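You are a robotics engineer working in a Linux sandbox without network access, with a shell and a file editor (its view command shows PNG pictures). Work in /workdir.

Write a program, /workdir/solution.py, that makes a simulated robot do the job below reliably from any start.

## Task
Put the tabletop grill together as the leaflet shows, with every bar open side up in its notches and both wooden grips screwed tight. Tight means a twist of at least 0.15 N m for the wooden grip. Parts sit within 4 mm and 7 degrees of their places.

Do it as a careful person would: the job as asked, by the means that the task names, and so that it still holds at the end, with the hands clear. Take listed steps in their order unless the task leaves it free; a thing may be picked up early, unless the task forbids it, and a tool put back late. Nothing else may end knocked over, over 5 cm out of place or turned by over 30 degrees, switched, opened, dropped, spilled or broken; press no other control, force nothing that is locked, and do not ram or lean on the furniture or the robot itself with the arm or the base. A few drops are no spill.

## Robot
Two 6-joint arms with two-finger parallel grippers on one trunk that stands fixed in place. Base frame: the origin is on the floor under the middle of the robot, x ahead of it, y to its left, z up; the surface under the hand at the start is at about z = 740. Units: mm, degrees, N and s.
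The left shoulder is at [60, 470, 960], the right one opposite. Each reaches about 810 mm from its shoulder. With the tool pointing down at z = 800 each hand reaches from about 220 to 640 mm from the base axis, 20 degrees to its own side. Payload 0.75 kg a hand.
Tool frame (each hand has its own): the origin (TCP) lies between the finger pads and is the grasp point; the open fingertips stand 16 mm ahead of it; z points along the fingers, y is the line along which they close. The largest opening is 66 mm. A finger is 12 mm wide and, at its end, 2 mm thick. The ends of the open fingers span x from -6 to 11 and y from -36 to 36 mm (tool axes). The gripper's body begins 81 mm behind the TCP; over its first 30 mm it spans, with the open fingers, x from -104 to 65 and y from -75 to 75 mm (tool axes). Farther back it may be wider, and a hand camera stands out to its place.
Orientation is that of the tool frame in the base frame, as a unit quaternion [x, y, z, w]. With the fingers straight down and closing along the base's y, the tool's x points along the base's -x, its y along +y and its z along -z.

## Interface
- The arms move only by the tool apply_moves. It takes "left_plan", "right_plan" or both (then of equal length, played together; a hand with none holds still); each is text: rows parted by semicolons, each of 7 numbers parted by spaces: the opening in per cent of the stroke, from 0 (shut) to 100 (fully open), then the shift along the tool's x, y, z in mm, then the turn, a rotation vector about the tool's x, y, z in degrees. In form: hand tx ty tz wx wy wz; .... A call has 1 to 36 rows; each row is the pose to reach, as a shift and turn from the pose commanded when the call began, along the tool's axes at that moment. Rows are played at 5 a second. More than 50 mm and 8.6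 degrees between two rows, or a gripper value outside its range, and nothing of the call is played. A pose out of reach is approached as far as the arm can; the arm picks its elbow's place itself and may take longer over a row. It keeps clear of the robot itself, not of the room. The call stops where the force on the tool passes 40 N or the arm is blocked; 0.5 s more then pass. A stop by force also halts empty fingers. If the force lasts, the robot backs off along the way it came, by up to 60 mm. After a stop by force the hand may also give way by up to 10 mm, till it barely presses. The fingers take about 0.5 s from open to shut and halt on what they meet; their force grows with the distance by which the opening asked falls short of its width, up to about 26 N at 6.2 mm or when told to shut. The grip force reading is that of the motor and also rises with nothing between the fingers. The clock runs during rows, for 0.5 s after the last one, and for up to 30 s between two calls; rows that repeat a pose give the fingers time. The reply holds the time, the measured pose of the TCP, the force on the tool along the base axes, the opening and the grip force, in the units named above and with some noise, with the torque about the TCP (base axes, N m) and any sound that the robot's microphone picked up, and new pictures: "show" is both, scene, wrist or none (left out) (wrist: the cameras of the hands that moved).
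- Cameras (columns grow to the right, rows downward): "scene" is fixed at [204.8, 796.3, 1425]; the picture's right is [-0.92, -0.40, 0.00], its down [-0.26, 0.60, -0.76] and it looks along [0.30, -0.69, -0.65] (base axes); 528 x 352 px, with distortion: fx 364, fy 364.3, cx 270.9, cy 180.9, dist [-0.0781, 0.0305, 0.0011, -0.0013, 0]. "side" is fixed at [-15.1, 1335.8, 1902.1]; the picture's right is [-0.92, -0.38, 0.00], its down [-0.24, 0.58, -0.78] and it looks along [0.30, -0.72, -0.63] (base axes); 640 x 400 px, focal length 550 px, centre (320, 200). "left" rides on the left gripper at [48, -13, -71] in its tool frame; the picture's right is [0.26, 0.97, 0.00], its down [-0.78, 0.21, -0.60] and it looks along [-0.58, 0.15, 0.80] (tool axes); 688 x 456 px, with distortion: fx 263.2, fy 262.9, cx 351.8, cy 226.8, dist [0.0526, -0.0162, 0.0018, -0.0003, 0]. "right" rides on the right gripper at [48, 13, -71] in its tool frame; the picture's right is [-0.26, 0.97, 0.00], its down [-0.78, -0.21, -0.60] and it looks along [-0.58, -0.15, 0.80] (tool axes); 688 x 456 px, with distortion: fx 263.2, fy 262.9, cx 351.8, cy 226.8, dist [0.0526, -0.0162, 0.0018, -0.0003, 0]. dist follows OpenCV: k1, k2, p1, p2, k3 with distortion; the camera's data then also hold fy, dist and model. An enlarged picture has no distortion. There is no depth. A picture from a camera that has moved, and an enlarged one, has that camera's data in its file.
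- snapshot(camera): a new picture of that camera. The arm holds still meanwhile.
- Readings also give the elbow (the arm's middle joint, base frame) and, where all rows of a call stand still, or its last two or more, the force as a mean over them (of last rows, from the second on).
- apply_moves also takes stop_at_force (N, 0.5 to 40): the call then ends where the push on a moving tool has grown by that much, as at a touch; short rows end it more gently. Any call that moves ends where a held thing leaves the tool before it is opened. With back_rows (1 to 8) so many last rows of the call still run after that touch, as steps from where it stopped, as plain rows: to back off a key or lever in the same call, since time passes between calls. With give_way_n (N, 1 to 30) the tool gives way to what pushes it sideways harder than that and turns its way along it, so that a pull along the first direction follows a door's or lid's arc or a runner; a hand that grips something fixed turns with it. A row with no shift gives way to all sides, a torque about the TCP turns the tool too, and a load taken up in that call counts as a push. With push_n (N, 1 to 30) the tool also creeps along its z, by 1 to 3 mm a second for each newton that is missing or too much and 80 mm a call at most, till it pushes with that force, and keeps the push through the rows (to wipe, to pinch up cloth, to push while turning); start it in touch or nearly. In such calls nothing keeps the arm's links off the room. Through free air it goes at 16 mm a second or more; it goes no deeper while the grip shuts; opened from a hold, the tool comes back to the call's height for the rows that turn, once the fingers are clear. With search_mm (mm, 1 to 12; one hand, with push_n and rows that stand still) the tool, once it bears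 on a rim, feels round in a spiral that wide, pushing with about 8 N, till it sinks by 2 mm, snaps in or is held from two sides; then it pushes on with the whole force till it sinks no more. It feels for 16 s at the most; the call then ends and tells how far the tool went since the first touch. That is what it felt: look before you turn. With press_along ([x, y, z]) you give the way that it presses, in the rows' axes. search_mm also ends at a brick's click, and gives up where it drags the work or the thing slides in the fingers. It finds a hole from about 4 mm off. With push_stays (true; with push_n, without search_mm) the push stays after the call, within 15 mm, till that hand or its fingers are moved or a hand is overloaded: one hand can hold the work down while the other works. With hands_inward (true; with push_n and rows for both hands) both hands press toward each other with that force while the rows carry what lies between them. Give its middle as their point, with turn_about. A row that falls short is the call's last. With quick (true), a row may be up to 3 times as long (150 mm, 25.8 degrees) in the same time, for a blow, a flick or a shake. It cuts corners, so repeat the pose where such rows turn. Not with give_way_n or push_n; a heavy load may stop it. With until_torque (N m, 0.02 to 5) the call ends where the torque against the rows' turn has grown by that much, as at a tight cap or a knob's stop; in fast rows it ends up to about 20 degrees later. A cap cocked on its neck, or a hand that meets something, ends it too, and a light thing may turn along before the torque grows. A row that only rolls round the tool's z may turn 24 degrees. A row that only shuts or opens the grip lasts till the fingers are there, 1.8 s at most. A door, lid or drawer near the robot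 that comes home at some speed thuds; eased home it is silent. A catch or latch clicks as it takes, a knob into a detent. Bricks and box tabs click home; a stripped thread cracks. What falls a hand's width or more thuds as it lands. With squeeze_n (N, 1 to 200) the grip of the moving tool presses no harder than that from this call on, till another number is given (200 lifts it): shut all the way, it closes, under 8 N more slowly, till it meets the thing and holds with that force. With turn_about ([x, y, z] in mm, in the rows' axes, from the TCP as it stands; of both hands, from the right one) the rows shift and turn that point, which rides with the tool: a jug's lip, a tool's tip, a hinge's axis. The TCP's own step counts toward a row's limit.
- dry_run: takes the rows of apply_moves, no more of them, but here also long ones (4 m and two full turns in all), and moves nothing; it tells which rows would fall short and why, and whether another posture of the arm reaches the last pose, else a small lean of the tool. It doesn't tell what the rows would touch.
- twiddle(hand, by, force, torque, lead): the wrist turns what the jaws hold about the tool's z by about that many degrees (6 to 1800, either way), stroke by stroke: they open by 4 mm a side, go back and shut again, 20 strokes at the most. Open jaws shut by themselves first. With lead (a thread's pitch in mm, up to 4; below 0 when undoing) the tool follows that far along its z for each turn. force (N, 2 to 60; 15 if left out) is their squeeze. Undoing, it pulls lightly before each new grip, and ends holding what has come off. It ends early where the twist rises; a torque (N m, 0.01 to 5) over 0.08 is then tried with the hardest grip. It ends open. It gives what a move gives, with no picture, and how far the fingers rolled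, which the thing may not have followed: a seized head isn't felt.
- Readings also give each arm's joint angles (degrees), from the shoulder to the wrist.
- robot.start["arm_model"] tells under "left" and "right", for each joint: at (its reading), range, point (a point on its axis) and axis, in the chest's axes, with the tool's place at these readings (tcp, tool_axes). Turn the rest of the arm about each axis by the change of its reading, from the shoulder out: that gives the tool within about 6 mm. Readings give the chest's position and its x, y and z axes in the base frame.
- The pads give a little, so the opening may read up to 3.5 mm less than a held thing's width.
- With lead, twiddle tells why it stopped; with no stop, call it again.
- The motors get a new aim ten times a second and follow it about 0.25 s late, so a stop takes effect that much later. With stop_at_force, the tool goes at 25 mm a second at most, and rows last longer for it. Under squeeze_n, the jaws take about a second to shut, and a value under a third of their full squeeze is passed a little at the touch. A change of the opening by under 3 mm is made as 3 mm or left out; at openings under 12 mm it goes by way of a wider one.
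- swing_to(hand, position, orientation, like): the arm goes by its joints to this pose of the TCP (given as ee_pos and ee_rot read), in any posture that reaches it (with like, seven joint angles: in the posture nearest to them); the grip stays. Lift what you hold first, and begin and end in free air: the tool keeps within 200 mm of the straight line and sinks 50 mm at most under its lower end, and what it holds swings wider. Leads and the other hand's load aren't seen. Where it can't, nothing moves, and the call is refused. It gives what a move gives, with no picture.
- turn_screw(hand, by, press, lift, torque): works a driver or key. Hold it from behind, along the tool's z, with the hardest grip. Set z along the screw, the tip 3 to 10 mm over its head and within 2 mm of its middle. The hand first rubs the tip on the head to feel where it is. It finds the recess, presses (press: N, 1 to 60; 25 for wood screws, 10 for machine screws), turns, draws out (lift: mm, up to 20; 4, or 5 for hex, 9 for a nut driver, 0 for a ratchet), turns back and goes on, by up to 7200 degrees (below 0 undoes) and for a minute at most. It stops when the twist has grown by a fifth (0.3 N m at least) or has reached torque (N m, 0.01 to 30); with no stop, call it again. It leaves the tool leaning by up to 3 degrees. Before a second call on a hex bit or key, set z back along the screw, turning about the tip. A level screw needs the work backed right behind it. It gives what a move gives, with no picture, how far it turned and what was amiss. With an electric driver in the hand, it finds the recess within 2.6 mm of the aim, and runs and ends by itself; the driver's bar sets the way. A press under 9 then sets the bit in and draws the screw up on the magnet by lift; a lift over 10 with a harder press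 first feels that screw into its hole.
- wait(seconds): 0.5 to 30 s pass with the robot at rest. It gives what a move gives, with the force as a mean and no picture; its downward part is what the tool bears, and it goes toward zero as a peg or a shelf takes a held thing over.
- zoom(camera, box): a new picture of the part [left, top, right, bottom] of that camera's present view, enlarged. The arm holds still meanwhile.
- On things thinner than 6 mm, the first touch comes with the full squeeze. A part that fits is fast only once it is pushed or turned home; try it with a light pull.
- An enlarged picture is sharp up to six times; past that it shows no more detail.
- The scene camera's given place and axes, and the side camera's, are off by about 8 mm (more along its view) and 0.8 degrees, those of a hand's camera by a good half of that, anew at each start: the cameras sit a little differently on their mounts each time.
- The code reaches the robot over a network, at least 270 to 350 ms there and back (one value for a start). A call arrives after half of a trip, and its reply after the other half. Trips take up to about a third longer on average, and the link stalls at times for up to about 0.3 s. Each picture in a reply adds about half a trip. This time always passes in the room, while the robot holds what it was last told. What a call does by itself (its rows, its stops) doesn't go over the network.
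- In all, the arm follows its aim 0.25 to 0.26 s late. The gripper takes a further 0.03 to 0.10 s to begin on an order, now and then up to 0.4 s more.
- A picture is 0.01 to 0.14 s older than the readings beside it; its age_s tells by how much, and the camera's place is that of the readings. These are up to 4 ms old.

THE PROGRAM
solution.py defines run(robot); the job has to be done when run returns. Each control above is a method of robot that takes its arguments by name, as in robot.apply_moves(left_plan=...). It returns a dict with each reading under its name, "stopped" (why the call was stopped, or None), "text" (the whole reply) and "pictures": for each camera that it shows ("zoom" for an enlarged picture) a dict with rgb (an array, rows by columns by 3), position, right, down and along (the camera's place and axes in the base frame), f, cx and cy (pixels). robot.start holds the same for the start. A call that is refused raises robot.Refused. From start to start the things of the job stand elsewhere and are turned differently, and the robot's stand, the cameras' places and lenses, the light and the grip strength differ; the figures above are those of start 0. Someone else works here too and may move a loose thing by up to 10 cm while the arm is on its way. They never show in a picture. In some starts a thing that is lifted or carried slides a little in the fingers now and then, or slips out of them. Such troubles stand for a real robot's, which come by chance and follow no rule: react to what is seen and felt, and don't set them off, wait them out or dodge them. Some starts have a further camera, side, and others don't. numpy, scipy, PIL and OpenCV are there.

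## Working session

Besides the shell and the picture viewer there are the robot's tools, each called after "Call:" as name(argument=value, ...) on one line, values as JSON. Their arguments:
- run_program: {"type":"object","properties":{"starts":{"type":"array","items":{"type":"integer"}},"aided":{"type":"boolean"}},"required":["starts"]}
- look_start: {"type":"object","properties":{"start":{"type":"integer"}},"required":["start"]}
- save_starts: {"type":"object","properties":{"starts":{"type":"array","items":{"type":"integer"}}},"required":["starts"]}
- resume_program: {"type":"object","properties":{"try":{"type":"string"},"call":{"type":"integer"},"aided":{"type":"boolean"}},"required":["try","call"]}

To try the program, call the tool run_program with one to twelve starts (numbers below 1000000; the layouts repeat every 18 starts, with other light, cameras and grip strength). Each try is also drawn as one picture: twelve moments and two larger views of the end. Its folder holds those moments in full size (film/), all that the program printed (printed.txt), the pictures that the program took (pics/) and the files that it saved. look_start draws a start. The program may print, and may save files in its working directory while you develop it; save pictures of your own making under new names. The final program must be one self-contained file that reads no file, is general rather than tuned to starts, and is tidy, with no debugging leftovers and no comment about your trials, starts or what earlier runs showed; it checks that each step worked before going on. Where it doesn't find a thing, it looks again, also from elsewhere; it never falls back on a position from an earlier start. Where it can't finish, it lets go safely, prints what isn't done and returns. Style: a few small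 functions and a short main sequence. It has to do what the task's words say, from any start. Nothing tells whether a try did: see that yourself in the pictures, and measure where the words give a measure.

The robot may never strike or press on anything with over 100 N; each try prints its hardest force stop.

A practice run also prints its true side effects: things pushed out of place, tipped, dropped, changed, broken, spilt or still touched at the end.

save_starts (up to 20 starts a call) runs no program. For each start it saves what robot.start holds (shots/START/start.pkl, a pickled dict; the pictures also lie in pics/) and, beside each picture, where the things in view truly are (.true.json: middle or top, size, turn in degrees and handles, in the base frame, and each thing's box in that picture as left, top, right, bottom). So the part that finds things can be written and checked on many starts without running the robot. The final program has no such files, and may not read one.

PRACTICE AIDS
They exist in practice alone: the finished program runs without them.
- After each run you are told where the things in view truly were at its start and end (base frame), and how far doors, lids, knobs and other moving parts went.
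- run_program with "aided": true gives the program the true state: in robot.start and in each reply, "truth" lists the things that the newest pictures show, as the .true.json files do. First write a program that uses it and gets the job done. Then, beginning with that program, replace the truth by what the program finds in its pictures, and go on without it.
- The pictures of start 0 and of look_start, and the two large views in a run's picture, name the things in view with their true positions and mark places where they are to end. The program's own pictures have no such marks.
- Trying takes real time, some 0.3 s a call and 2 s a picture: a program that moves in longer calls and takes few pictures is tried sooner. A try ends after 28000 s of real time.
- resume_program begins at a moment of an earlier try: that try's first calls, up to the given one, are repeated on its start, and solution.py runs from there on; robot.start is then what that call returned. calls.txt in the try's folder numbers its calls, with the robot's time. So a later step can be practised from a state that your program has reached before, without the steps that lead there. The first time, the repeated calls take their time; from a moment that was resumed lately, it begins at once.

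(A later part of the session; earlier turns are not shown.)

```bash
cd /workdir && cat src/f_search.py src/g_motion.py
```

```text
# ---------------------------------------------------------------- searching

FAR = 650
SLACK, SEATED, ANYHOW = (0.1, 0.1, 0.1, 0.4, 0.4, 0.4), (1.5, 1.5, 1, 2, 2, 1), (6, 6, 4, 6, 6, 4)
LEVEL, FLAT = (0.02, 0.02, 2, 8, 8, 0.05), (0.7, 0.7, 4, 6, 6, 0.7)


class Relief:
    """The height of whatever stands on the table, on a grid of one millimetre."""

    def __init__(self, solids):
        self.maps = {0: np.full((1600, 1000), TABLE, np.float32)}
        for solid in sorted(solids, key=lambda solid: solid[:, 2].max()):
            cv2.fillConvexPoly(self.maps[0], cv2.convexHull(self.cells(solid)), solid[:, 2].max())

    @staticmethod
    def cells(points):
        return np.clip(points[..., :2] + (0.5, 800.5), 0, (999, 1599)).astype(np.int32)

    def room(self, points, margin=0):
        """How far each row of points could sink if all that stands there were wider by margin."""
        if margin not in self.maps:
            self.maps[margin] = cv2.dilate(self.maps[0], cv2.getStructuringElement(cv2.MORPH_ELLIPSE, (2 * margin + 1,) * 2))
        cells = self.cells(points)
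        return (points[..., 2] - self.maps[margin][cells[..., 1], cells[..., 0]]).min(-1)


def relief_of(things, solids=()):
    return Relief([carry(thing.pose, s) for thing in things if not thing.holder for s in thing.shape.solids] + list(solids))


def lowered(relief, shape, poses):
    """The poses at which a shape comes to rest when it is let down from the given ones."""
    return shift(z=-relief.room(carry(poses, shape.skin[::1 + len(shape.skin) // 60]))) @ poses


def settled(relief, shape, poses):
    """As lowered, but a long part also tips along its length until its middle lies lowest."""
    pitches = np.arange(-30, 31, 2) if shape.high[0] > 50 else np.zeros(1)
    points = carry(poses, shape.skin[::1 + len(shape.skin) // 200])
    pivots = shift(*carry(poses, shape.middle[None])[:, 0].T) @ turn("z", heading(poses))
    rooms, levers = relief.room(points[..., None, :]), carry(inv(pivots), points)[..., 0]
    sinks = np.array([(rooms - levers * np.tan(pitch * DEG)).min(1) - 0.02 * abs(pitch) for pitch in pitches])
    return shift(z=-sinks.max(0)) @ pivots @ turn("y", pitches[sinks.argmax(0)]) @ inv(pivots) @ poses


def settled_in_sight(relief, shape, poses, eye):
    """Resting poses whose middles stay about on the lines of sight to those of the given ones."""
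    for _ in range(2):
        before, after = (carry(T, shape.middle[None])[:, 0] for T in (poses, settled(relief, shape, poses)))
        poses = shift(*((eye - before) * ((after - before) / (eye - before))[:, 2:]).T) @ poses
    return settled(relief, shape, poses)


def edge_scores(picture, shape, poses, blur):
    """A rough match of many poses: it takes all edges that face the camera as seen."""
    some = slice(500 if shape.smooth.mean() > 0.5 else 200)
    ray = -(poses[:, None, :3, 3] @ poses[:, :3, :3]) - shape.points[some]
    a, b = (ray * shape.n1[some]).sum(2), (ray * shape.n2[some]).sum(2)
    facing = np.where(shape.smooth[some], a * b < 0, np.maximum(a, b) >= 0)
    points = carry(poses, shape.points[some])
    normals = picture.normals(points, shape.along[some] @ np.swapaxes(poses[:, :3, :3], 1, 2))
    return picture.rate(picture.project(points), normals * facing[..., None], blur) / (facing.mean(1) + 1e-3)


def edges_of(world, view, thing, *but):
    """The points and directions of a thing's edges that a view should show, in the camera's axes."""
    pose = world.relative(view, thing)[0]
    shown = visible(view.picture, thing.shape, pose, world.screens(view, thing, *but))
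    return carry(pose, thing.shape.points[shown]), thing.shape.along[shown] @ pose[:3, :3].T


def unexplained(world, view, *but):
    """The view's picture without the edges of the things that are known."""
    points = [np.zeros((0, 3))] + [edges_of(world, view, thing, *but)[0] for thing in world.known(*but)]
    return view.picture.without(view.picture.project(np.concatenate(points)))


def borrows(world, thing, views):
    """Whether most of the edges that speak for a thing belong to other things."""
    rates = np.zeros(2)
    for view in views:
        points, along = edges_of(world, view, thing)
        for k, picture in enumerate((view.picture, unexplained(world, view, thing)) if len(points) else ()):
            rates[k] += picture.rate(picture.project(points)[None], picture.normals(points, along)[None], 1)[0]
    return rates[1] < 0.45 * rates[0]


def contrast(picture, kind, poses):
    """How much the colour inside a thing at each pose suits it, and that round it does not."""
    middle, half = kind.core.mean(0), np.ptp(kind.core, axis=0) / 2 + 12 + kind.shape.radius / 6
    rim = middle + half * np.delete(block((-1, 0, 1), (-1, 0, 1), [0]), 4, 0)
    return picture.tint(carry(poses, kind.core), kind.tint) - 0.5 * picture.tint(carry(poses, rim), kind.tint)


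def starting_poses(world, view, kind, relief, area):
    """Resting poses within an area (x, y, radius) at which the picture has the colour of a kind of thing."""
    picture, back, middle, radius = view.picture, inv(camera_of(view)), kind.core.mean(0), kind.shape.radius
    x, y = grid(*(c + np.arange(-area[2], area[2], 3 + radius / 40) for c in area[:2]))
    spots = np.column_stack([x, y, middle[2] - relief.room(np.column_stack([x, y, 0 * x])[:, None])])[(x > 185) & (x < 850)]
    probes = [[0, 0, 0]] if radius < 150 else circle(0, 0, 0, 20, 6)
    spots = spots[picture.tint(carry(back, spots[:, None] + probes), kind.tint) > (0.05 if radius < 150 else -0.3)]
    spots = spots[unhidden(picture, carry(back, spots), world.screens(view))]
    yaws = np.arange(0, 360, max(3.6, 400 / radius))
    turns = np.concatenate([turn("z", yaws[yaws < 360 / (len(kind.spins) if stance[2, 2] > 0.9 else 1)]) @ stance
                            for stance in kind.stances]) @ shift(*-middle)
    poses = [turns[:0]]
    for level in (spots[:, 2] < TABLE + middle[2] + 20, spots[:, 2] >= TABLE + middle[2] + 20):
        if level.any():
            tints = np.array([contrast(picture, kind, back @ shift(*spots[level].T) @ T) for T in turns])
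            j, i = np.unravel_index(np.argsort(-(tints + 0.2 * RANDOM.random(tints.shape)).ravel())[:3000], tints.shape)
            poses.append(shift(*spots[level][i].T) @ turns[j])
    return np.concatenate(poses)


def guesses(world, view, kind, area):
    """A few unlike resting poses that suit the picture's colours and unexplained edges best."""
    picture, back, shape = unexplained(world, view), inv(camera_of(view)), kind.shape
    relief = relief_of(world.known() if kind.grasps else [])
    poses, found = starting_poses(world, view, kind, relief, area), []
    scale = picture.focal[0] / norm(carry(back, np.array([[*area[:2], TABLE]])))
    for size in (3, 2, 1, 1) if len(poses) else ():
        poses = np.concatenate([settled_in_sight(relief, shape, some, inv(back)[:3, 3]) for some in batches(poses)])
        scores = np.concatenate([edge_scores(picture, shape, some, np.ceil(size * scale * 2.5) / 2) for some in batches(back @ poses)])
        found = distinct(poses, scores * (1 + picture.tint(carry(back @ poses, kind.core), kind.tint)), shape, 8 * size, 12 / size)
        pivots = np.repeat([pose @ shift(*shape.middle) for _, pose in found], 60, 0)
        steps = RANDOM.normal(size=(4, len(pivots))) * size * (np.arange(len(pivots)) % 60 > 0)
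        places = shift(*pivots[:, :3, 3].T)
        poses = shift(*steps[:2] * 0.7) @ places @ turn("z", steps[2] * 50 / shape.radius) @ inv(places) @ pivots
        poses = poses @ shift(steps[3] * shape.high[0] / 25) @ shift(*-shape.middle)
    return found[:3]


def distinct(poses, scores, shape, count, apart):
    """The best poses with their scores, leaving out those close to a better one."""
    ends = carry(poses, np.array([shape.middle, shape.high]))
    scores, found = scores.copy(), []
    while len(found) < count and scores.max() > -9:
        best = scores.argmax()
        found.append((scores[best], poses[best]))
        scores[norm(ends - ends[best], axis=2).max(1) < apart] = -9
    return found


def shows_much(world, view, thing):
    pose = world.relative(view, thing)[0]
    return norm(pose[:3, 3]) < FAR and len(edges_of(world, view, thing)[0]) > 0.35 * len(thing.shape.seen_from(inv(pose)[:3, 3]))


def confirm(world, thing, pose, spread, views, needed):
    """Places a thing and refines its pose in the views; returns the evidence for it, if so many of them bear it out.
    Close views count most. A pose that is unusual, or in the air, counts less."""
    world.put(thing, pose, spread)
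    marks, kind = [], thing.kind
    for view in views:
        fit = shows_much(world, view, thing) and world.fit(view, thing, SLACK)
        if fit:
            tint = view.picture.tint(carry(fit.pose, kind.core)[None], kind.tint)[0]
            marks.append((fit.count, fit.quality, tint, view.picture.focal[0] / norm(fit.pose[:3, 3])))
            if fit.quality > 0.8 * kind.least:
                world.learn(view, thing, fit)
    count, quality, tint, scale = np.reshape(marks, (-1, 4)).T
    if (quality > kind.least).sum() < needed or tint.mean() < 0 or count @ (quality - kind.least) < 0 or overlaps(world, thing):
        return 0
    evidence = (count * scale / scale.mean()) @ (quality - 0.8 * kind.least)
    if not kind.grasps or spread is SEATED:
        return evidence
    floats = relief_of(world.known(thing)).room(carry(thing.pose, thing.shape.skin), 2) > 3
    return 0 if borrows(world, thing, views) else evidence * 0.9 ** sum([spread is ANYHOW, pose[2, 2] < 0.8, floats, floats])


def overlaps(world, thing):
    """Whether a thing would take the room of another of its own sort, part or board."""
    points = carry(thing.pose, thing.shape.skin[::10])
    for other in world.known(thing):
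        own = carry(inv(other.where()), points)
        if bool(other.kind.grasps) == bool(thing.kind.grasps) and ((own > other.shape.low) & (own < other.shape.high)).all(1).mean() > 0.15:
            return True
    return False


def hunt(world, thing, trials, views, needed=1, least=0):
    """Settles on the best of the trials, each a pose, its spread and the view to begin with. True if one suits."""
    thing.pose = None
    before = world.save()
    best = (least, before)
    for pose, spread, first in trials:
        evidence = confirm(world, thing, pose, spread, [first] + [view for view in views if view is not first], needed)
        if evidence > best[0]:
            best = (evidence, world.save())
        world.restore(before)
    world.restore(best[1])
    return thing.pose is not None


def lies_flat(relief, shape, poses):
    """Whether all that is under a shape is level with its underside."""
    points = carry(poses, shape.skin[::1 + len(shape.skin) // 60])
    points[..., 2] = points[..., 2].min(-1, keepdims=True)
    return abs(relief.room(points[..., None, :])).max(-1) < 1.5


def leeway(relief, kind, pose):
    """How far the true pose may be from a guess at which a thing rests."""
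    return LEVEL if not kind.grasps else FLAT if lies_flat(relief, kind.shape, pose) else ANYHOW


def trials_in(world, views, kind, area):
    relief = relief_of(world.known())
    found = [(score, pose, view) for view in views for score, pose in guesses(world, view, kind, area)]
    found.sort(key=lambda guess: -guess[0])
    return [(pose, leeway(relief, kind, pose), view) for score, pose, view in found
            if score > (0.6 if kind.grasps else 0.35) * found[0][0]]


def observe(world, view):
    """Refines the known things that a view shows, and returns those that it bears out."""
    matched = []
    for thing in world.known():
        fit = norm(world.relative(view, thing)[0][:3, 3]) < FAR and world.fit(view, thing, SLACK)
        if fit and fit.count > 25 and fit.quality > thing.kind.least:
            world.learn(view, thing, fit, (2, 2, 2, 3, 3, 2) if thing.kind.grasps else (0, 0, 1, 3, 3, 0))
            matched.append(thing)
            thing.misses = 0
        elif fit and fit.count > 60 and shows_much(world, view, thing):
            thing.misses += 1
    return matched


# ---------------------------------------------------------------- moving

HOME = np.array([10, -20, 100, 0, 90, 0.0])
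HAND_BALLS = np.array([[0, 0, -200, 55], [0, 0, -145, 55], [0, 0, -95, 80], [-85, 0, -115, 42], [55, 0, -80, 38],
                       [0, 0, -45, 62], [0, 0, 0, 40]])
TRUNK = [block((0, 183), (-585, 585), (TABLE, 848))] + [lathe(*shoulder(side)[:2], [(radius, TABLE), (radius, top)])
                                                        for side in (-1, 1) for radius, top in ((115, 920), (75, 1100))]


class Trouble(Exception):
    """A step that did not go as planned."""


@functools.lru_cache(None)
def hand_points(width):
    solids = gripper_solids(width)
    return np.concatenate([skin(solids[:2], 4), skin(solids[2:], 14)])


def bulk(arm):
    """Points on the hand and on what it holds, in the tool's axes."""
    if arm.held:
        return np.concatenate([hand_points(round(arm.width)), carry(arm.held.pose, arm.held.shape.skin)])
    return hand_points(round(max(arm.width, arm.opening)))


def obstacles(world, *but):
    return relief_of(world.known(*but), TRUNK + world.barriers)


def balls(arm, q):
    """Spheres round the forearm, the hand and what it holds."""
    frames, own = links(arm.side, q), HAND_BALLS
    if arm.held:
        own = np.concatenate([own, np.insert(carry(arm.held.pose, arm.held.kind.core), 3, 25, 1)])
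    forearm = shift(z=np.arange(0, 300, 60))[:, :3, 3]
    return np.concatenate([carry(frames[2], forearm), carry(frames[5], own[:, :3])], -2), np.r_[[45] * 5, own[:, 3]]


def arm_gap(arm, q, other, other_q):
    (a, ra), (b, rb) = balls(arm, q), balls(other, other_q)
    return (norm(a[..., :, None, :] - b[..., None, :, :], axis=-1) - ra[:, None] - rb).min((-1, -2))


def order(world, control, **arguments):
    """Calls one of the robot's controls and takes the readings."""
    try:
        reply = getattr(world.robot, control)(**arguments)
    except world.robot.Refused as refusal:
        raise Trouble(refusal)
    for arm in world.arms:
        arm.read(reply)
    return reply


def note_stop(arm, reply):
    """After a stop, or a pose out of reach, the commanded pose is no longer known well."""
    reason = reply["stopped"] or ("out of reach" in reply["text"] and "a pose was out of reach")
    if reason:
        arm.aim, arm.sense, arm.adrift = arm.q + lead(arm, arm.q, 0), np.zeros(6), True
        if arm.held and "left the tool" in reason:
            arm.held.lose()
    return reason


def lead(arm, q, sense):
    """How far ahead of each joint its aim lies while it turns in this sense. The shoulder's grows with its load."""
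    load = 0.68 * np.sin((q[1] + 11) * DEG) + 0.41 * np.sin((q[1] + q[2]) * DEG)
    play, sag = arm.trim + [[0.13, 0.47 + 0.78 * load, 0.4, 0.17, 0.17, 0.12], [0, 1.68 * load, 0.33, 0, 0.1, 0]]
    return sense * play - sag


def swing(world, arm, q):
    """Goes to joint angles by the robot's own means, after which the commanded pose is known."""
    aim = q + lead(arm, q, 0)
    T = forward(arm.side, aim)
    reply = order(world, "swing_to", hand=arm.name, position=T[:3, 3].tolist(), like=np.insert(q, 2, 0).tolist(),
                  orientation=Rotation.from_matrix(T[:3, :3]).as_quat().tolist())
    arm.aim, arm.sense, arm.adrift = aim, np.zeros(6), False
    if note_stop(arm, reply):
        raise Trouble(reply["stopped"])


def command(world, arm, aims, **options):
    """Sends joint aims as rows; returns why the robot stopped, if it did."""
    for first in range(0, len(aims), 22):
        part = np.array(aims[first:first + 22])
        steps = step_of(inv(forward(arm.side, arm.aim)) @ forward(arm.side, part))
        rows = ";".join(" ".join(f"{v:.3f}" for v in (arm.opening / OPEN * 100, *step[3:], *step[:3])) for step in steps)
        reply = order(world, "apply_moves", **{arm.name + "_plan": rows}, **options)
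        arm.aim = part[-1]
        if reason := note_stop(arm, reply):
            return reason


def between(arm, start, end, stride=45.0):
    """Joint angles on the way from start to end, at most stride apart."""
    T = forward(arm.side, np.linspace(start, end, 9))
    steps = step_of(inv(T[:-1]) @ T[1:])
    count = 8 * max(norm(steps[:, 3:], axis=1).max() / stride, norm(steps[:, :3], axis=1).max() / 7.5)
    return list(np.linspace(start, end, int(count) + 2)[1:])


def follow(world, arm, path, onward=False):
    """Goes along joint angles, each joint led by as much as it trails. onward builds on the lead that it has now."""
    at, aims = arm.q, [arm.aim]
    extra = onward * (arm.aim - at - lead(arm, at, arm.sense))
    for q in path:
        moves = abs(q - at) > 0.03
        arm.sense, at = np.where(moves, np.sign(q - at), arm.sense), np.where(moves, q, at)
        aims += between(arm, aims[-1], at + lead(arm, at, arm.sense) + extra)
    world.drift(arm, abs(np.diff([arm.q, *path], axis=0)).sum(0))
    if reason := command(world, arm, aims[1:] + aims[-1:] * (not onward)):
        raise Trouble(reason)


def line(arm, start, end, stride):
    step = step_of(inv(start) @ end)
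    count = int(max(norm(step[3:]) / stride, norm(step[:3]) / 5)) + 1
    return list(arm.joints(start @ frame(np.outer(np.arange(1, count + 1) / count, step))))


def nudge(world, arm, tool, marks, least=0.55):
    """A short step that brings marks (tool axes) to where they are at a tool pose.
    Shoulder and elbow have much play, so they turn back only for more than least degrees."""
    points, twists, weights = carry(arm.tool(), marks), arm.tool_slopes(arm.q)[:, :6].T, (1, 1, 0.5)
    J = ((np.cross(twists[:, None, :3] * DEG, points) + twists[:, None, 3:]) * weights).reshape(6, -1).T
    error = ((carry(tool, marks) - points) * weights).ravel()
    if abs(error).max() > 60:
        raise Trouble("the hand is far from its place")
    step = np.linalg.lstsq(J, error, rcond=None)[0]
    free = (step * arm.sense >= 0) | (abs(step) > (0, least, least, 0, 0, 0))
    follow(world, arm, [arm.q + np.linalg.lstsq(J * free, error, rcond=None)[0]], onward=True)


def settle(world, arm, tool, marks, within):
    """Corrects in free air until the marks are at their places."""
    for _ in range(4):
        if norm((carry(arm.tool(), marks) - carry(tool, marks)) * (1, 1, 0.3), axis=1).max() < within:
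            break
        nudge(world, arm, tool, marks)


def is_in_way(arm, path, other):
    return arm_gap(arm, np.array(path), other, other.q).min() < 15


def way(world, arm, goal, relief):
    """The lowest clear path to joint angles, if there is one: straight up, across by the joints, straight down."""
    points, ends, other = bulk(arm), arm.tool(np.array([arm.q, goal])), world.other(arm)
    heights = (0, 25, 50, 80, 120, 170, 230, 300)
    for up, down in sorted(itertools.product(heights, heights), key=sum):
        rise = line(arm, ends[0], shift(z=up) @ ends[0], 15) if up else [arm.q]
        fall = line(arm, ends[1], shift(z=down) @ ends[1], 25)[::-1] if down else []
        across = between(arm, rise[-1], (fall + [goal])[0], 15)
        path = rise + across[2::3] + fall + [goal]
        if joint_room(np.array(path)).min() < -6 or other.held and goal is not HOME and is_in_way(arm, path, other):
            continue
        if relief.room(carry(arm.tool(np.array(rise[-1:] + across)), points), 10).min() > 12:
            return path


def travel(world, arm, goal):
    """Goes to joint angles through free air; the other arm makes room unless it holds something."""
    if arm.adrift:
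        arm.adrift = False
        swing(world, arm, arm.joints(shift(z=20) @ arm.tool()).clip(JOINT_LOW - 3, JOINT_HIGH))
    other, path = world.other(arm), way(world, arm, goal, obstacles(world))
    if path is None:
        raise Trouble("no clear way")
    if goal is not HOME and norm(other.q - HOME) > 5 and is_in_way(arm, path, other):
        travel(world, other, HOME)
    follow(world, arm, path)
    miss = (arm.q - goal).clip(-0.5, 0.5) * (abs(path[0] - goal) > 3)
    arm.trim += 0.15 * np.array([-arm.sense * miss, miss])


def set_opening(world, arm, opening, **options):
    """Lets the arm go slack where it is and moves the fingers."""
    arm.opening, arm.sense = opening, 0.5 * arm.sense
    aims = between(arm, arm.aim, arm.q + lead(arm, arm.q, arm.sense))
    command(world, arm, aims + aims[-1:], **options)
```

```bash
cd /workdir && cat src/h_look.py src/i_plan.py
```

```text
# ---------------------------------------------------------------- looking

def viewpoint(world, arm, points, distances, elevations, unlike, thing=None):
    """Joint angles from which a hand camera sees the points well, and from another side than the directions unlike."""
    count, centre, other = 4000, points.mean(0), world.other(arm)
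    azimuth, spin = RANDOM.uniform(-180, 180, (2, count))
    distance, elevation, pitch = (RANDOM.uniform(*ends, count) for ends in (distances, elevations, (14, 28)))
    cameras = (shift(*centre) @ turn("z", azimuth) @ turn("y", 90 - elevation) @ shift(z=distance) @ turn("x", 180)
               @ turn("z", spin) @ turn("x", -pitch))
    q = arm.joints(cameras @ inv(arm.lens()))
    costs = abs(q - arm.q).max(1) / 300 + abs(q[:, 3]) / 200 + distance / 500
    for direction in unlike:
        costs += np.maximum(0, unit(cameras[:, :3, 3] - centre) @ direction) ** 3
    costs[(joint_room(q) < 3) | (arm_gap(arm, q, other, other.q) < 25)] = np.inf
    relief, best = obstacles(world), (np.inf, None)
    for k in np.argsort(costs)[:150]:
        if costs[k] < best[0] and relief.room(carry(arm.tool(q[k]), bulk(arm)), 10) > 25:
            view = View(arm.sample, arm, q[k], arm.width)
            seen = unhidden(view.picture, carry(inv(camera_of(view)), points), world.screens(view, thing))
            cost = costs[k] + 3 * (1 - len(seen) / len(points))
            if cost < best[0] and way(world, arm, q[k], relief):
                best = (cost, q[k])
    return best[1]


def take_picture(world, arm, points=None):
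    """A picture by a hand camera, enlarged round the points if some are given."""
    order(world, "wait", seconds=0.5)
    if points is None:
        data = world.robot.snapshot(camera=arm.name)["pictures"][arm.name]
    else:
        pixels = arm.sample.project(carry(inv(arm.tool() @ arm.lens()), points)).clip(0, arm.sample.size)
        size = arm.sample.size * np.clip(((np.ptp(pixels, axis=0) + 24) / arm.sample.size).max(), 0.2, 0.9)
        corner = ((pixels.min(0) + pixels.max(0) - size) / 2).clip(0, arm.sample.size - size)
        data = world.robot.zoom(camera=arm.name, box=np.r_[corner, corner + size].round().tolist())["pictures"]["zoom"]
    return View(Picture(data, arm.cast), arm, inverse(arm.side, shift(*-arm.bias) @ arm.given_tool(data)), arm.width)


def sight(view, point):
    return unit(camera_of(view)[:3, 3] - point)


def look_over(world, arm, area, earlier, enlarge=True):
    """A list with a view of an area (x, y, radius) from another side than the earlier views; empty if there is none."""
    points = np.concatenate([circle(*area[:2], 0, share * area[2], 8)[1:] for share in (0.5, 1)])
    points[:, 2] = np.maximum(TABLE + 20, 3 - relief_of(world.known()).room(points[:, None], 10))
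    unlike = [sight(view, points.mean(0)) for view in earlier]
    q = viewpoint(world, arm, points, (1.2 * area[2] + 120, 1.6 * area[2] + 240), (45, 85), unlike)
    if q is None:
        return []
    travel(world, arm, q)
    return [take_picture(world, arm, np.concatenate([points, points - (0, 0, 25)]) if enlarge else None)]


def looker(world, y):
    """The arm on that side, unless its hand is full."""
    arm = world.arms[int(y < 0)]
    return world.other(arm) if arm.held and abs(y) < 250 else arm


def free_seats(world, kind):
    """Places made for a kind of part, on the boards or in the grill."""
    boards = [(world.box, kind.seats), (world.rack, RACK_SEATS if kind is GRILL_BAR else ()),
              (world.board, HOLDER_SEATS if kind is NOTCHED_BEARER else PEG_SEATS if kind is WOODEN_GRIP else ())]
    seats = [board.pose @ seat for board, seats in boards if board.pose is not None for seat in seats]
    return [seat for seat in seats if not any(is_at(thing, seat, 10) for thing in world.known() if thing.kind is kind)]


def is_at(thing, place, within):
    """Whether a thing sits within so many millimetres, and twice as many degrees, of a place."""
    if thing.pose is None or thing.holder:
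        return False
    step = step_of(inv(place @ shift(*thing.shape.middle)) @ thing.pose @ thing.kind.spins @ shift(*thing.shape.middle))
    ends = step[:, :3] * np.maximum(0.5, np.array([0, 1, 1]) * thing.shape.high[0] * DEG) * (1, 1, len(thing.kind.spins) < 3)
    gaps = np.maximum(norm(step[:, 3:] * (0.8, 0.8, 1), axis=1), norm(ends, axis=1))
    return bool(((gaps < within) & (abs(step[:, 2]) < 20)).any())


def verify(world, thing, guess, views):
    """Takes two closer looks from other sides at what may be a thing. True if two views agree on its pose."""
    kind, centre, close = thing.kind, carry(guess, thing.shape.middle[None])[0], []
    for _ in range(2):
        for view in look_over(world, looker(world, centre[1]), (*centre[:2], thing.shape.radius + 25), views[-1:] + close):
            close.append(view)
            observe(world, view)
    relief = relief_of(world.known() if kind.grasps else [])
    turns = (turn("z", heading(guess)) @ BOTH_WAYS[:, None] @ kind.stances).reshape(-1, 4, 4)
    poses = [guess, *settled(relief, thing.shape, shift(*centre) @ turns @ shift(*-thing.shape.middle))]
    trials = [(pose, leeway(relief, kind, pose), view) for view in close[:1] for pose in poses]
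    return hunt(world, thing, trials + trials_in(world, close, kind, (*centre[:2], 60)), close + views, needed=2)


def discover(world, thing, views, area):
    """Tries to find a lost thing anywhere in an area of the last view. True if it is found."""
    before = world.save()
    if not hunt(world, thing, trials_in(world, views[-1:], thing.kind, area), views):
        return False
    guess = thing.pose
    world.restore(before)
    return verify(world, thing, guess, views)


def search(world, things, views, area):
    """Tries to find lost things in the views, first in their seats and then anywhere in an area."""
    for anywhere in (False, True):
        failed = []
        for thing in things:
            if thing.pose is None and thing.kind.name not in failed:
                seats = [(seat, SEATED, view) for view in views[-1:] for seat in free_seats(world, thing.kind)]
                if not (discover(world, thing, views, area) if anywhere else hunt(world, thing, seats, views)):
                    failed.append(thing.kind.name)


def find(world, things):
    """Looks for lost things round where they were last, each place from two sides, and then all over the table."""
    places = [(*place, 170) for place in dict.fromkeys(thing.last for thing in things if thing.pose is None)]
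    everywhere = [(x, y, 170) for x in (340, 560) for y in range(-500, 501, 200)]
    everywhere.sort(key=lambda area: min((np.hypot(area[0] - x, area[1] - y) for x, y, _ in places), default=0))
    for area in places + everywhere:
        arm, views = looker(world, area[1]), []
        for _ in range(2):
            if all(thing.pose is not None for thing in things):
                return
            for view in look_over(world, arm, area, views):
                views.append(view)
                observe(world, view)
                search(world, things, views, (*area[:2], area[2] + 60))


def relocate(world, thing, guesses, views):
    """Finds a thing anew: at one of the guesses (pose, spread), in the views, or by looking round. What is on it goes along."""
    riders = [(part, inv(thing.pose) @ part.pose) for part in world.riders(thing)]
    for lost in [thing] + [part for part, _ in riders]:
        lost.lose()
    for view in views:
        observe(world, view)
    if not hunt(world, thing, [(*guess, view) for view in views[-1:] for guess in guesses], views):
        search(world, [thing], views, (*thing.last, 150))
        find(world, [thing])
    if thing.pose is None:
        raise Trouble(f"the {thing.kind.name} is not to be seen")
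    for part, pose in riders:
        world.put(part, thing.pose @ pose, SEATED)


def reexamine(world, thing, earlier):
    """Takes a close look at a thing that has not shown where it should, and looks for it if it is not there."""
    close = look_over(world, looker(world, thing.pose[1, 3]), (*thing.pose[:2, 3], min(170, thing.shape.radius + 25)), earlier)
    if close and thing not in observe(world, close[0]):
        relocate(world, thing, [(thing.pose, ANYHOW if thing.kind.grasps else LEVEL)], close)


def inspect(world):
    """Looks at the grill from two sides."""
    views, shown, matched = [], [], []
    for arm in world.arms:
        for view in look_over(world, arm, (*world.box.pose[:2, 3], 150), views):
            views.append(view)
            matched += observe(world, view)
            shown += [part for part in world.riders(world.box) if shows_much(world, view, part)]
    for thing in [world.box] + world.riders(world.box):
        if thing not in matched and (thing in shown or thing is world.box):
            reexamine(world, thing, views)


def find_boards(world, views):
    """The boards are told apart by what lies on them. That also matches one place on, or turned, so the bare outline decides."""
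    mix_ups = {world.rack: (RACK, shift(y=[-30, 0, 30])),
               world.board: (BOARD, [*shift(y=[-38, 0, 38]), *shift(y=[112, 150, 188]) @ turn("z", 180)])}
    for board in (world.box, world.rack, world.board):
        before, kind = world.save(), board.kind
        if board.pose is None and hunt(world, board, trials_in(world, views, kind, (500, 0, 560)), views, least=200):
            if board in mix_ups:
                bare, steps = mix_ups[board]
                trials = [(board.pose @ step, LEVEL, view) for view in views if shows_much(world, view, board) for step in steps]
                world.restore(before)
                board.kind = kind._replace(shape=bare, tint=ANY_COLOUR)
                if not hunt(world, board, trials, views):
                    board.kind = kind
    return all(board.pose is not None for board in world.things[:3])


def survey(world):
    """Learns how the cameras sit and finds the firebox, the boards and the parts."""
    world.barriers = [block((150, 999), (-800, 800), (TABLE, 860)), block((620, 999), (-800, 800), (TABLE, 1010))]
    for arm in world.arms:
        swing(world, arm, HOME)
    views = []
    for attempt in range(3):
        for arm in world.arms:
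            own = [view for view in views if view.arm is arm]
            for y in (0, 380, 0, 330):
                own += look_over(world, arm, (480, -y * arm.side, 170), own[-2::-2], enlarge=False)
            views = [view for view in views if view.arm is not arm] + own
            if world.box.pose is None:
                world.learn_mount(arm, [view.picture for view in own])
        if find_boards(world, views):
            break
    if world.box.pose is None:
        raise Trouble("the firebox is not to be seen")
    world.barriers = leaflet_room(world.box)
    world.table = table_top(world, views)
    parts = world.things[3:]
    for thing in parts:
        hunt(world, thing, [(seat, SEATED, views[0]) for seat in free_seats(world, thing.kind)[len(thing.kind.seats):]], views)
        board = world.rack if thing.kind is GRILL_BAR else world.board
        thing.last = thing.last if board.pose is None else tuple(board.pose[:2, 3])
    find(world, parts)


def table_top(world, views):
    """Points that are surely on the table: under the boards, and from there to its near edge, where that shows."""
    corners = np.concatenate([carry(board.pose, board.shape.corners)[:, :2] for board in world.known()])
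    xs, scores = corners[:, 0].min() - np.arange(0, 160, 2), 0
    for view in views:
        picture, back = unexplained(world, view), inv(camera_of(view))
        points = carry(back, block(xs, np.arange(-550, 551, 10), [TABLE])).reshape(len(xs), -1, 3)
        normals = picture.normals(points, back[:3, 1]) * picture.shows(points)[..., None]
        scores = scores + picture.rate(picture.project(points), normals, 1.5)
    edge = xs[np.argmax(scores > max(0.25, 0.8 * scores.max()))]
    return np.concatenate([corners, np.column_stack([np.full(len(corners), edge), corners[:, 1]])])


def leaflet_room(box):
    """Steps that enclose the leaflet, which leans back behind the firebox."""
    x, y = carry(box.pose, FIREBOX.corners)[:, 0].max() + 55, box.pose[1, 3]
    return [block((x + 30 * k, 999), (y - 250, y + 250), (TABLE, TABLE + 52 * (k + 1))) for k in range(5)]


# ---------------------------------------------------------------- planning grasps

RELAY_COST = 9
HOVER = shift(z=-75)
FLOORS = TABLE + np.array([0, 8, 17, 50])
Step = collections.namedtuple("Step", "cost arm grasp board place final")


def as_grasped(kind, poses, grasp):
    """The poses and the grasp to go by in taking parts that all lie the same way up. A round part's spin is free.
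    A thin wall that lies over is taken at a slant, and the fingers roll it up as they shut."""
    up = poses[0, 2, :3]
    lean = np.degrees(np.arctan2(up[1], up[2]))
    if kind.spins is ALL_ROUND and up[2] < 0.95:
        return poses @ turn("z", np.degrees(np.arctan2(up[1], up[0]))), grasp
    if grasp.width < 5 and 46 < abs(lean) < 130:
        y, z = (grasp.tool @ shift(4, 0, 16))[1:3, 3]
        wall, depth = shift(0, abs(y) * np.sign(lean), (z + kind.shape.high[2]) / 2), kind.shape.high[2] - z
        opening = round(depth * np.tan(min(44, abs(lean) - 46) * DEG) + grasp.width + 7.5)
        return poses @ wall @ turn("x", 46 * np.sign(lean) - lean) @ inv(wall), grasp._replace(opening=opening)
    return poses, grasp


def tool_costs(arm, tools, opening, relief):
    """How awkward each tool pose is; infinite where it is out of reach or the hand has no room.
    A stretched arm cannot make fine moves."""
    costs = np.full(tools.shape[:-2], np.inf)
    able = tools[tools[..., 2, 2] < -0.55]
    q, lifted, drawn = (arm.joints(T) for T in (able, shift(z=30) @ able, able @ HOVER))
    room = np.min([joint_room(q), joint_room(lifted) + 3, joint_room(drawn) + 3], 0)
    awkward = 8 / (abs(room) + 2) + (np.maximum(0, 52 - q[:, 2]) / 6) ** 2 + 6 * (1 + able[:, 2, 2] + able[:, 2, 1] ** 2)
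    costs[tools[..., 2, 2] < -0.55] = np.where(room > 0, awkward, np.inf)
    for some in batches(np.argwhere(costs < np.inf)):
        hands = carry(tools[tuple(some.T)], hand_points(opening))
        drawn = carry(tools[tuple(some.T)] @ HOVER, hand_points(OPEN)[::8])
        blocked = (relief.room(hands, 1) < 1.5) | (relief.room(drawn, 3) < 1.5)
        costs[tuple(some.T)] += np.where(blocked, np.inf, (relief.room(hands, 3) < 1.5) * 2.0 + (relief.room(hands, 8) < 3))
    return costs


def best_tools(arm, kind, poses, grasp, relief):
    """For each pose of a part, the least awkward tool pose for a grasp, and its cost."""
    tools = poses[:, None] @ kind.spins @ grasp.tool
    costs = tool_costs(arm, tools, grasp.opening, relief)
    costs += abs(arm.joints(tools)[..., 5]) / 300
    return tools[np.arange(len(poses)), costs.argmin(1)], costs.min(1)


def level_places(world, kind, stance, relief):
    """Places with a flat and free floor for a part, most of them midway between the arms."""
    count, outline = 4000, ConvexHull(world.table).equations
    x, y, yaw = RANDOM.uniform(230, 650, count), RANDOM.normal(0, 220, count), RANDOM.uniform(0, 360, count)
    poses = lowered(relief, kind.shape, shift(x, y) @ turn("z", yaw) @ stance)
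    points = carry(poses, kind.shape.skin[::1 + len(kind.shape.skin) // 60])
    points[..., 2] = points[..., 2].min(1, keepdims=True)
    free = lies_flat(relief, kind.shape, poses) & (relief.room(points, 10) > -1) & (abs(points[:, :1, 2] - FLOORS).min(1) < 1.5)
    on_table = (points[..., :2] @ outline[:, :2].T + outline[:, 2]).max((1, 2)) < -25
    return poses[free & on_table][:160]


def bridges(world, kind, stance, relief):
    """Places for a long part across the firebox's rim."""
    x, yaw, flip = grid(np.arange(-60, 61, 30), (70, 90, 110), (0, 180))
    spots = [*shift(x, 17.5) @ turn("z", yaw + flip), *shift(0, [0, 17.5, 35] * 2) @ turn("z", [0, 180] * 3)]
    corners = carry(stance, kind.shape.corners)
    poses = world.box.pose @ spots[:None if kind is NOTCHED_BEARER else len(x)] @ shift(0, -corners[:, 1].mean(), 95 - corners[:, 2].min())
    return (poses @ stance)[relief.room(carry(poses @ stance, kind.shape.skin), 3) > -2]


def relay_places(world, thing, relief):
    """Where a part can be set down to be taken anew, in groups of one stance each. A channel that lies on its back is
    set down so far over that it falls on its side; a bearer that lies flat is laid where a finger gets under it."""
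    kind = thing.kind
    if kind.spins is ALL_ROUND:
        groups = [level_places(world, kind, stance, relief) for stance in kind.stances]
    elif kind is GRILL_BAR or kind is NOTCHED_BEARER:
        groups = [np.reshape(free_seats(world, kind), (-1, 4, 4))]
    else:
        groups = [level_places(world, kind, ONE_WAY[0], relief)]
    if kind is GREASE_GUTTER:
        groups.append(bridges(world, kind, ONE_WAY[0], relief))
    if thing.where()[2, 2] < 0.65 and kind is NOTCHED_BEARER:
        groups.append(bridges(world, kind, kind.stances[1], relief))
    elif thing.where()[2, 2] < 0.65 and (kind is GRILL_BAR or kind is GREASE_GUTTER):
        groups += [level_places(world, kind, kind.stances[1], relief), shift(z=7) @ level_places(world, kind, turn("x", 125), relief)]
    return [group for group in groups if len(group)]


def step_to(world, cost, arm, grasp, target, final=False):
    """A step whose target goes by the board that bears it."""
    board = next((board for board in world.known() if not board.kind.grasps and board.bears(target)), world.box)
    return Step(cost, arm, grasp, board, inv(board.pose) @ target, final)


def route(world, thing, goal, ahead=False):
    """The first step of the cheapest way to bring a part to its goal, with up to three relays. After failures other ways
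    get a chance. A part that is made ready ahead of its turn has to wait beside the firebox."""
    kind, relief = thing.kind, obstacles(world, thing)
    ways = [(arm, grasp) for arm in world.arms for grasp in kind.grasps]
    if thing.holder:
        ways.append((thing.holder, thing.grasp._replace(tool=inv(thing.pose))))

    def putting(poses):
        return np.array([best_tools(arm, kind, poses, grasp, relief)[1] for arm, grasp in ways])

    def taking(poses):
        return own[:, None] + [best_tools(arm, kind, *as_grasped(kind, poses, grasp), relief)[1] for arm, grasp in ways]

    own = np.array([grasp.cost for _, grasp in ways]) + 2 * thing.failures * RANDOM.random(len(ways))
    last_leg = putting(goal[None])[:, 0]
    if kind is WOODEN_GRIP:
        last_leg += [0 if grasp.tool[2, 2] < -0.99 else np.inf for _, grasp in ways]
    begin = np.r_[np.full(len(ways) - 1, np.inf), 0] if thing.holder else taking(thing.pose[None])[:, 0]
    direct = last_leg + (np.inf if ahead and (thing.holder or world.box.bears(thing.pose)) else 0)
    onward, targets = direct, np.array([goal] * len(ways))
    groups = relay_places(world, thing, relief) if (begin + direct).min() > RELAY_COST + 3 and begin.min() < np.inf else []
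    if groups:
        places, puts = np.concatenate(groups), [putting(group) for group in groups]
        takes = np.hstack([own[:, None] + costs if kind.spins is ALL_ROUND or group[0, 2, 2] > 0.9 else taking(group)
                           for group, costs in zip(groups, puts)])
        rest = (takes + last_leg[:, None]).min(0) + np.where(ahead & world.box.bears(places), np.inf, 0)
        for _ in range(3):
            by_relay = np.hstack(puts) + rest + RELAY_COST
            rest = np.minimum(rest, (takes + by_relay.min(1, keepdims=True)).min(0))
        onward = np.minimum(direct, by_relay.min(1))
        targets[onward < direct] = places[by_relay.argmin(1)][onward < direct]
    best = (begin + onward).argmin()
    arm, grasp = ways[best]
    target = best_tools(arm, kind, targets[[best]], grasp, relief)[0][0] @ inv(grasp.tool)
    return step_to(world, (begin + onward)[best], arm, grasp, target, onward[best] == direct[best])
```

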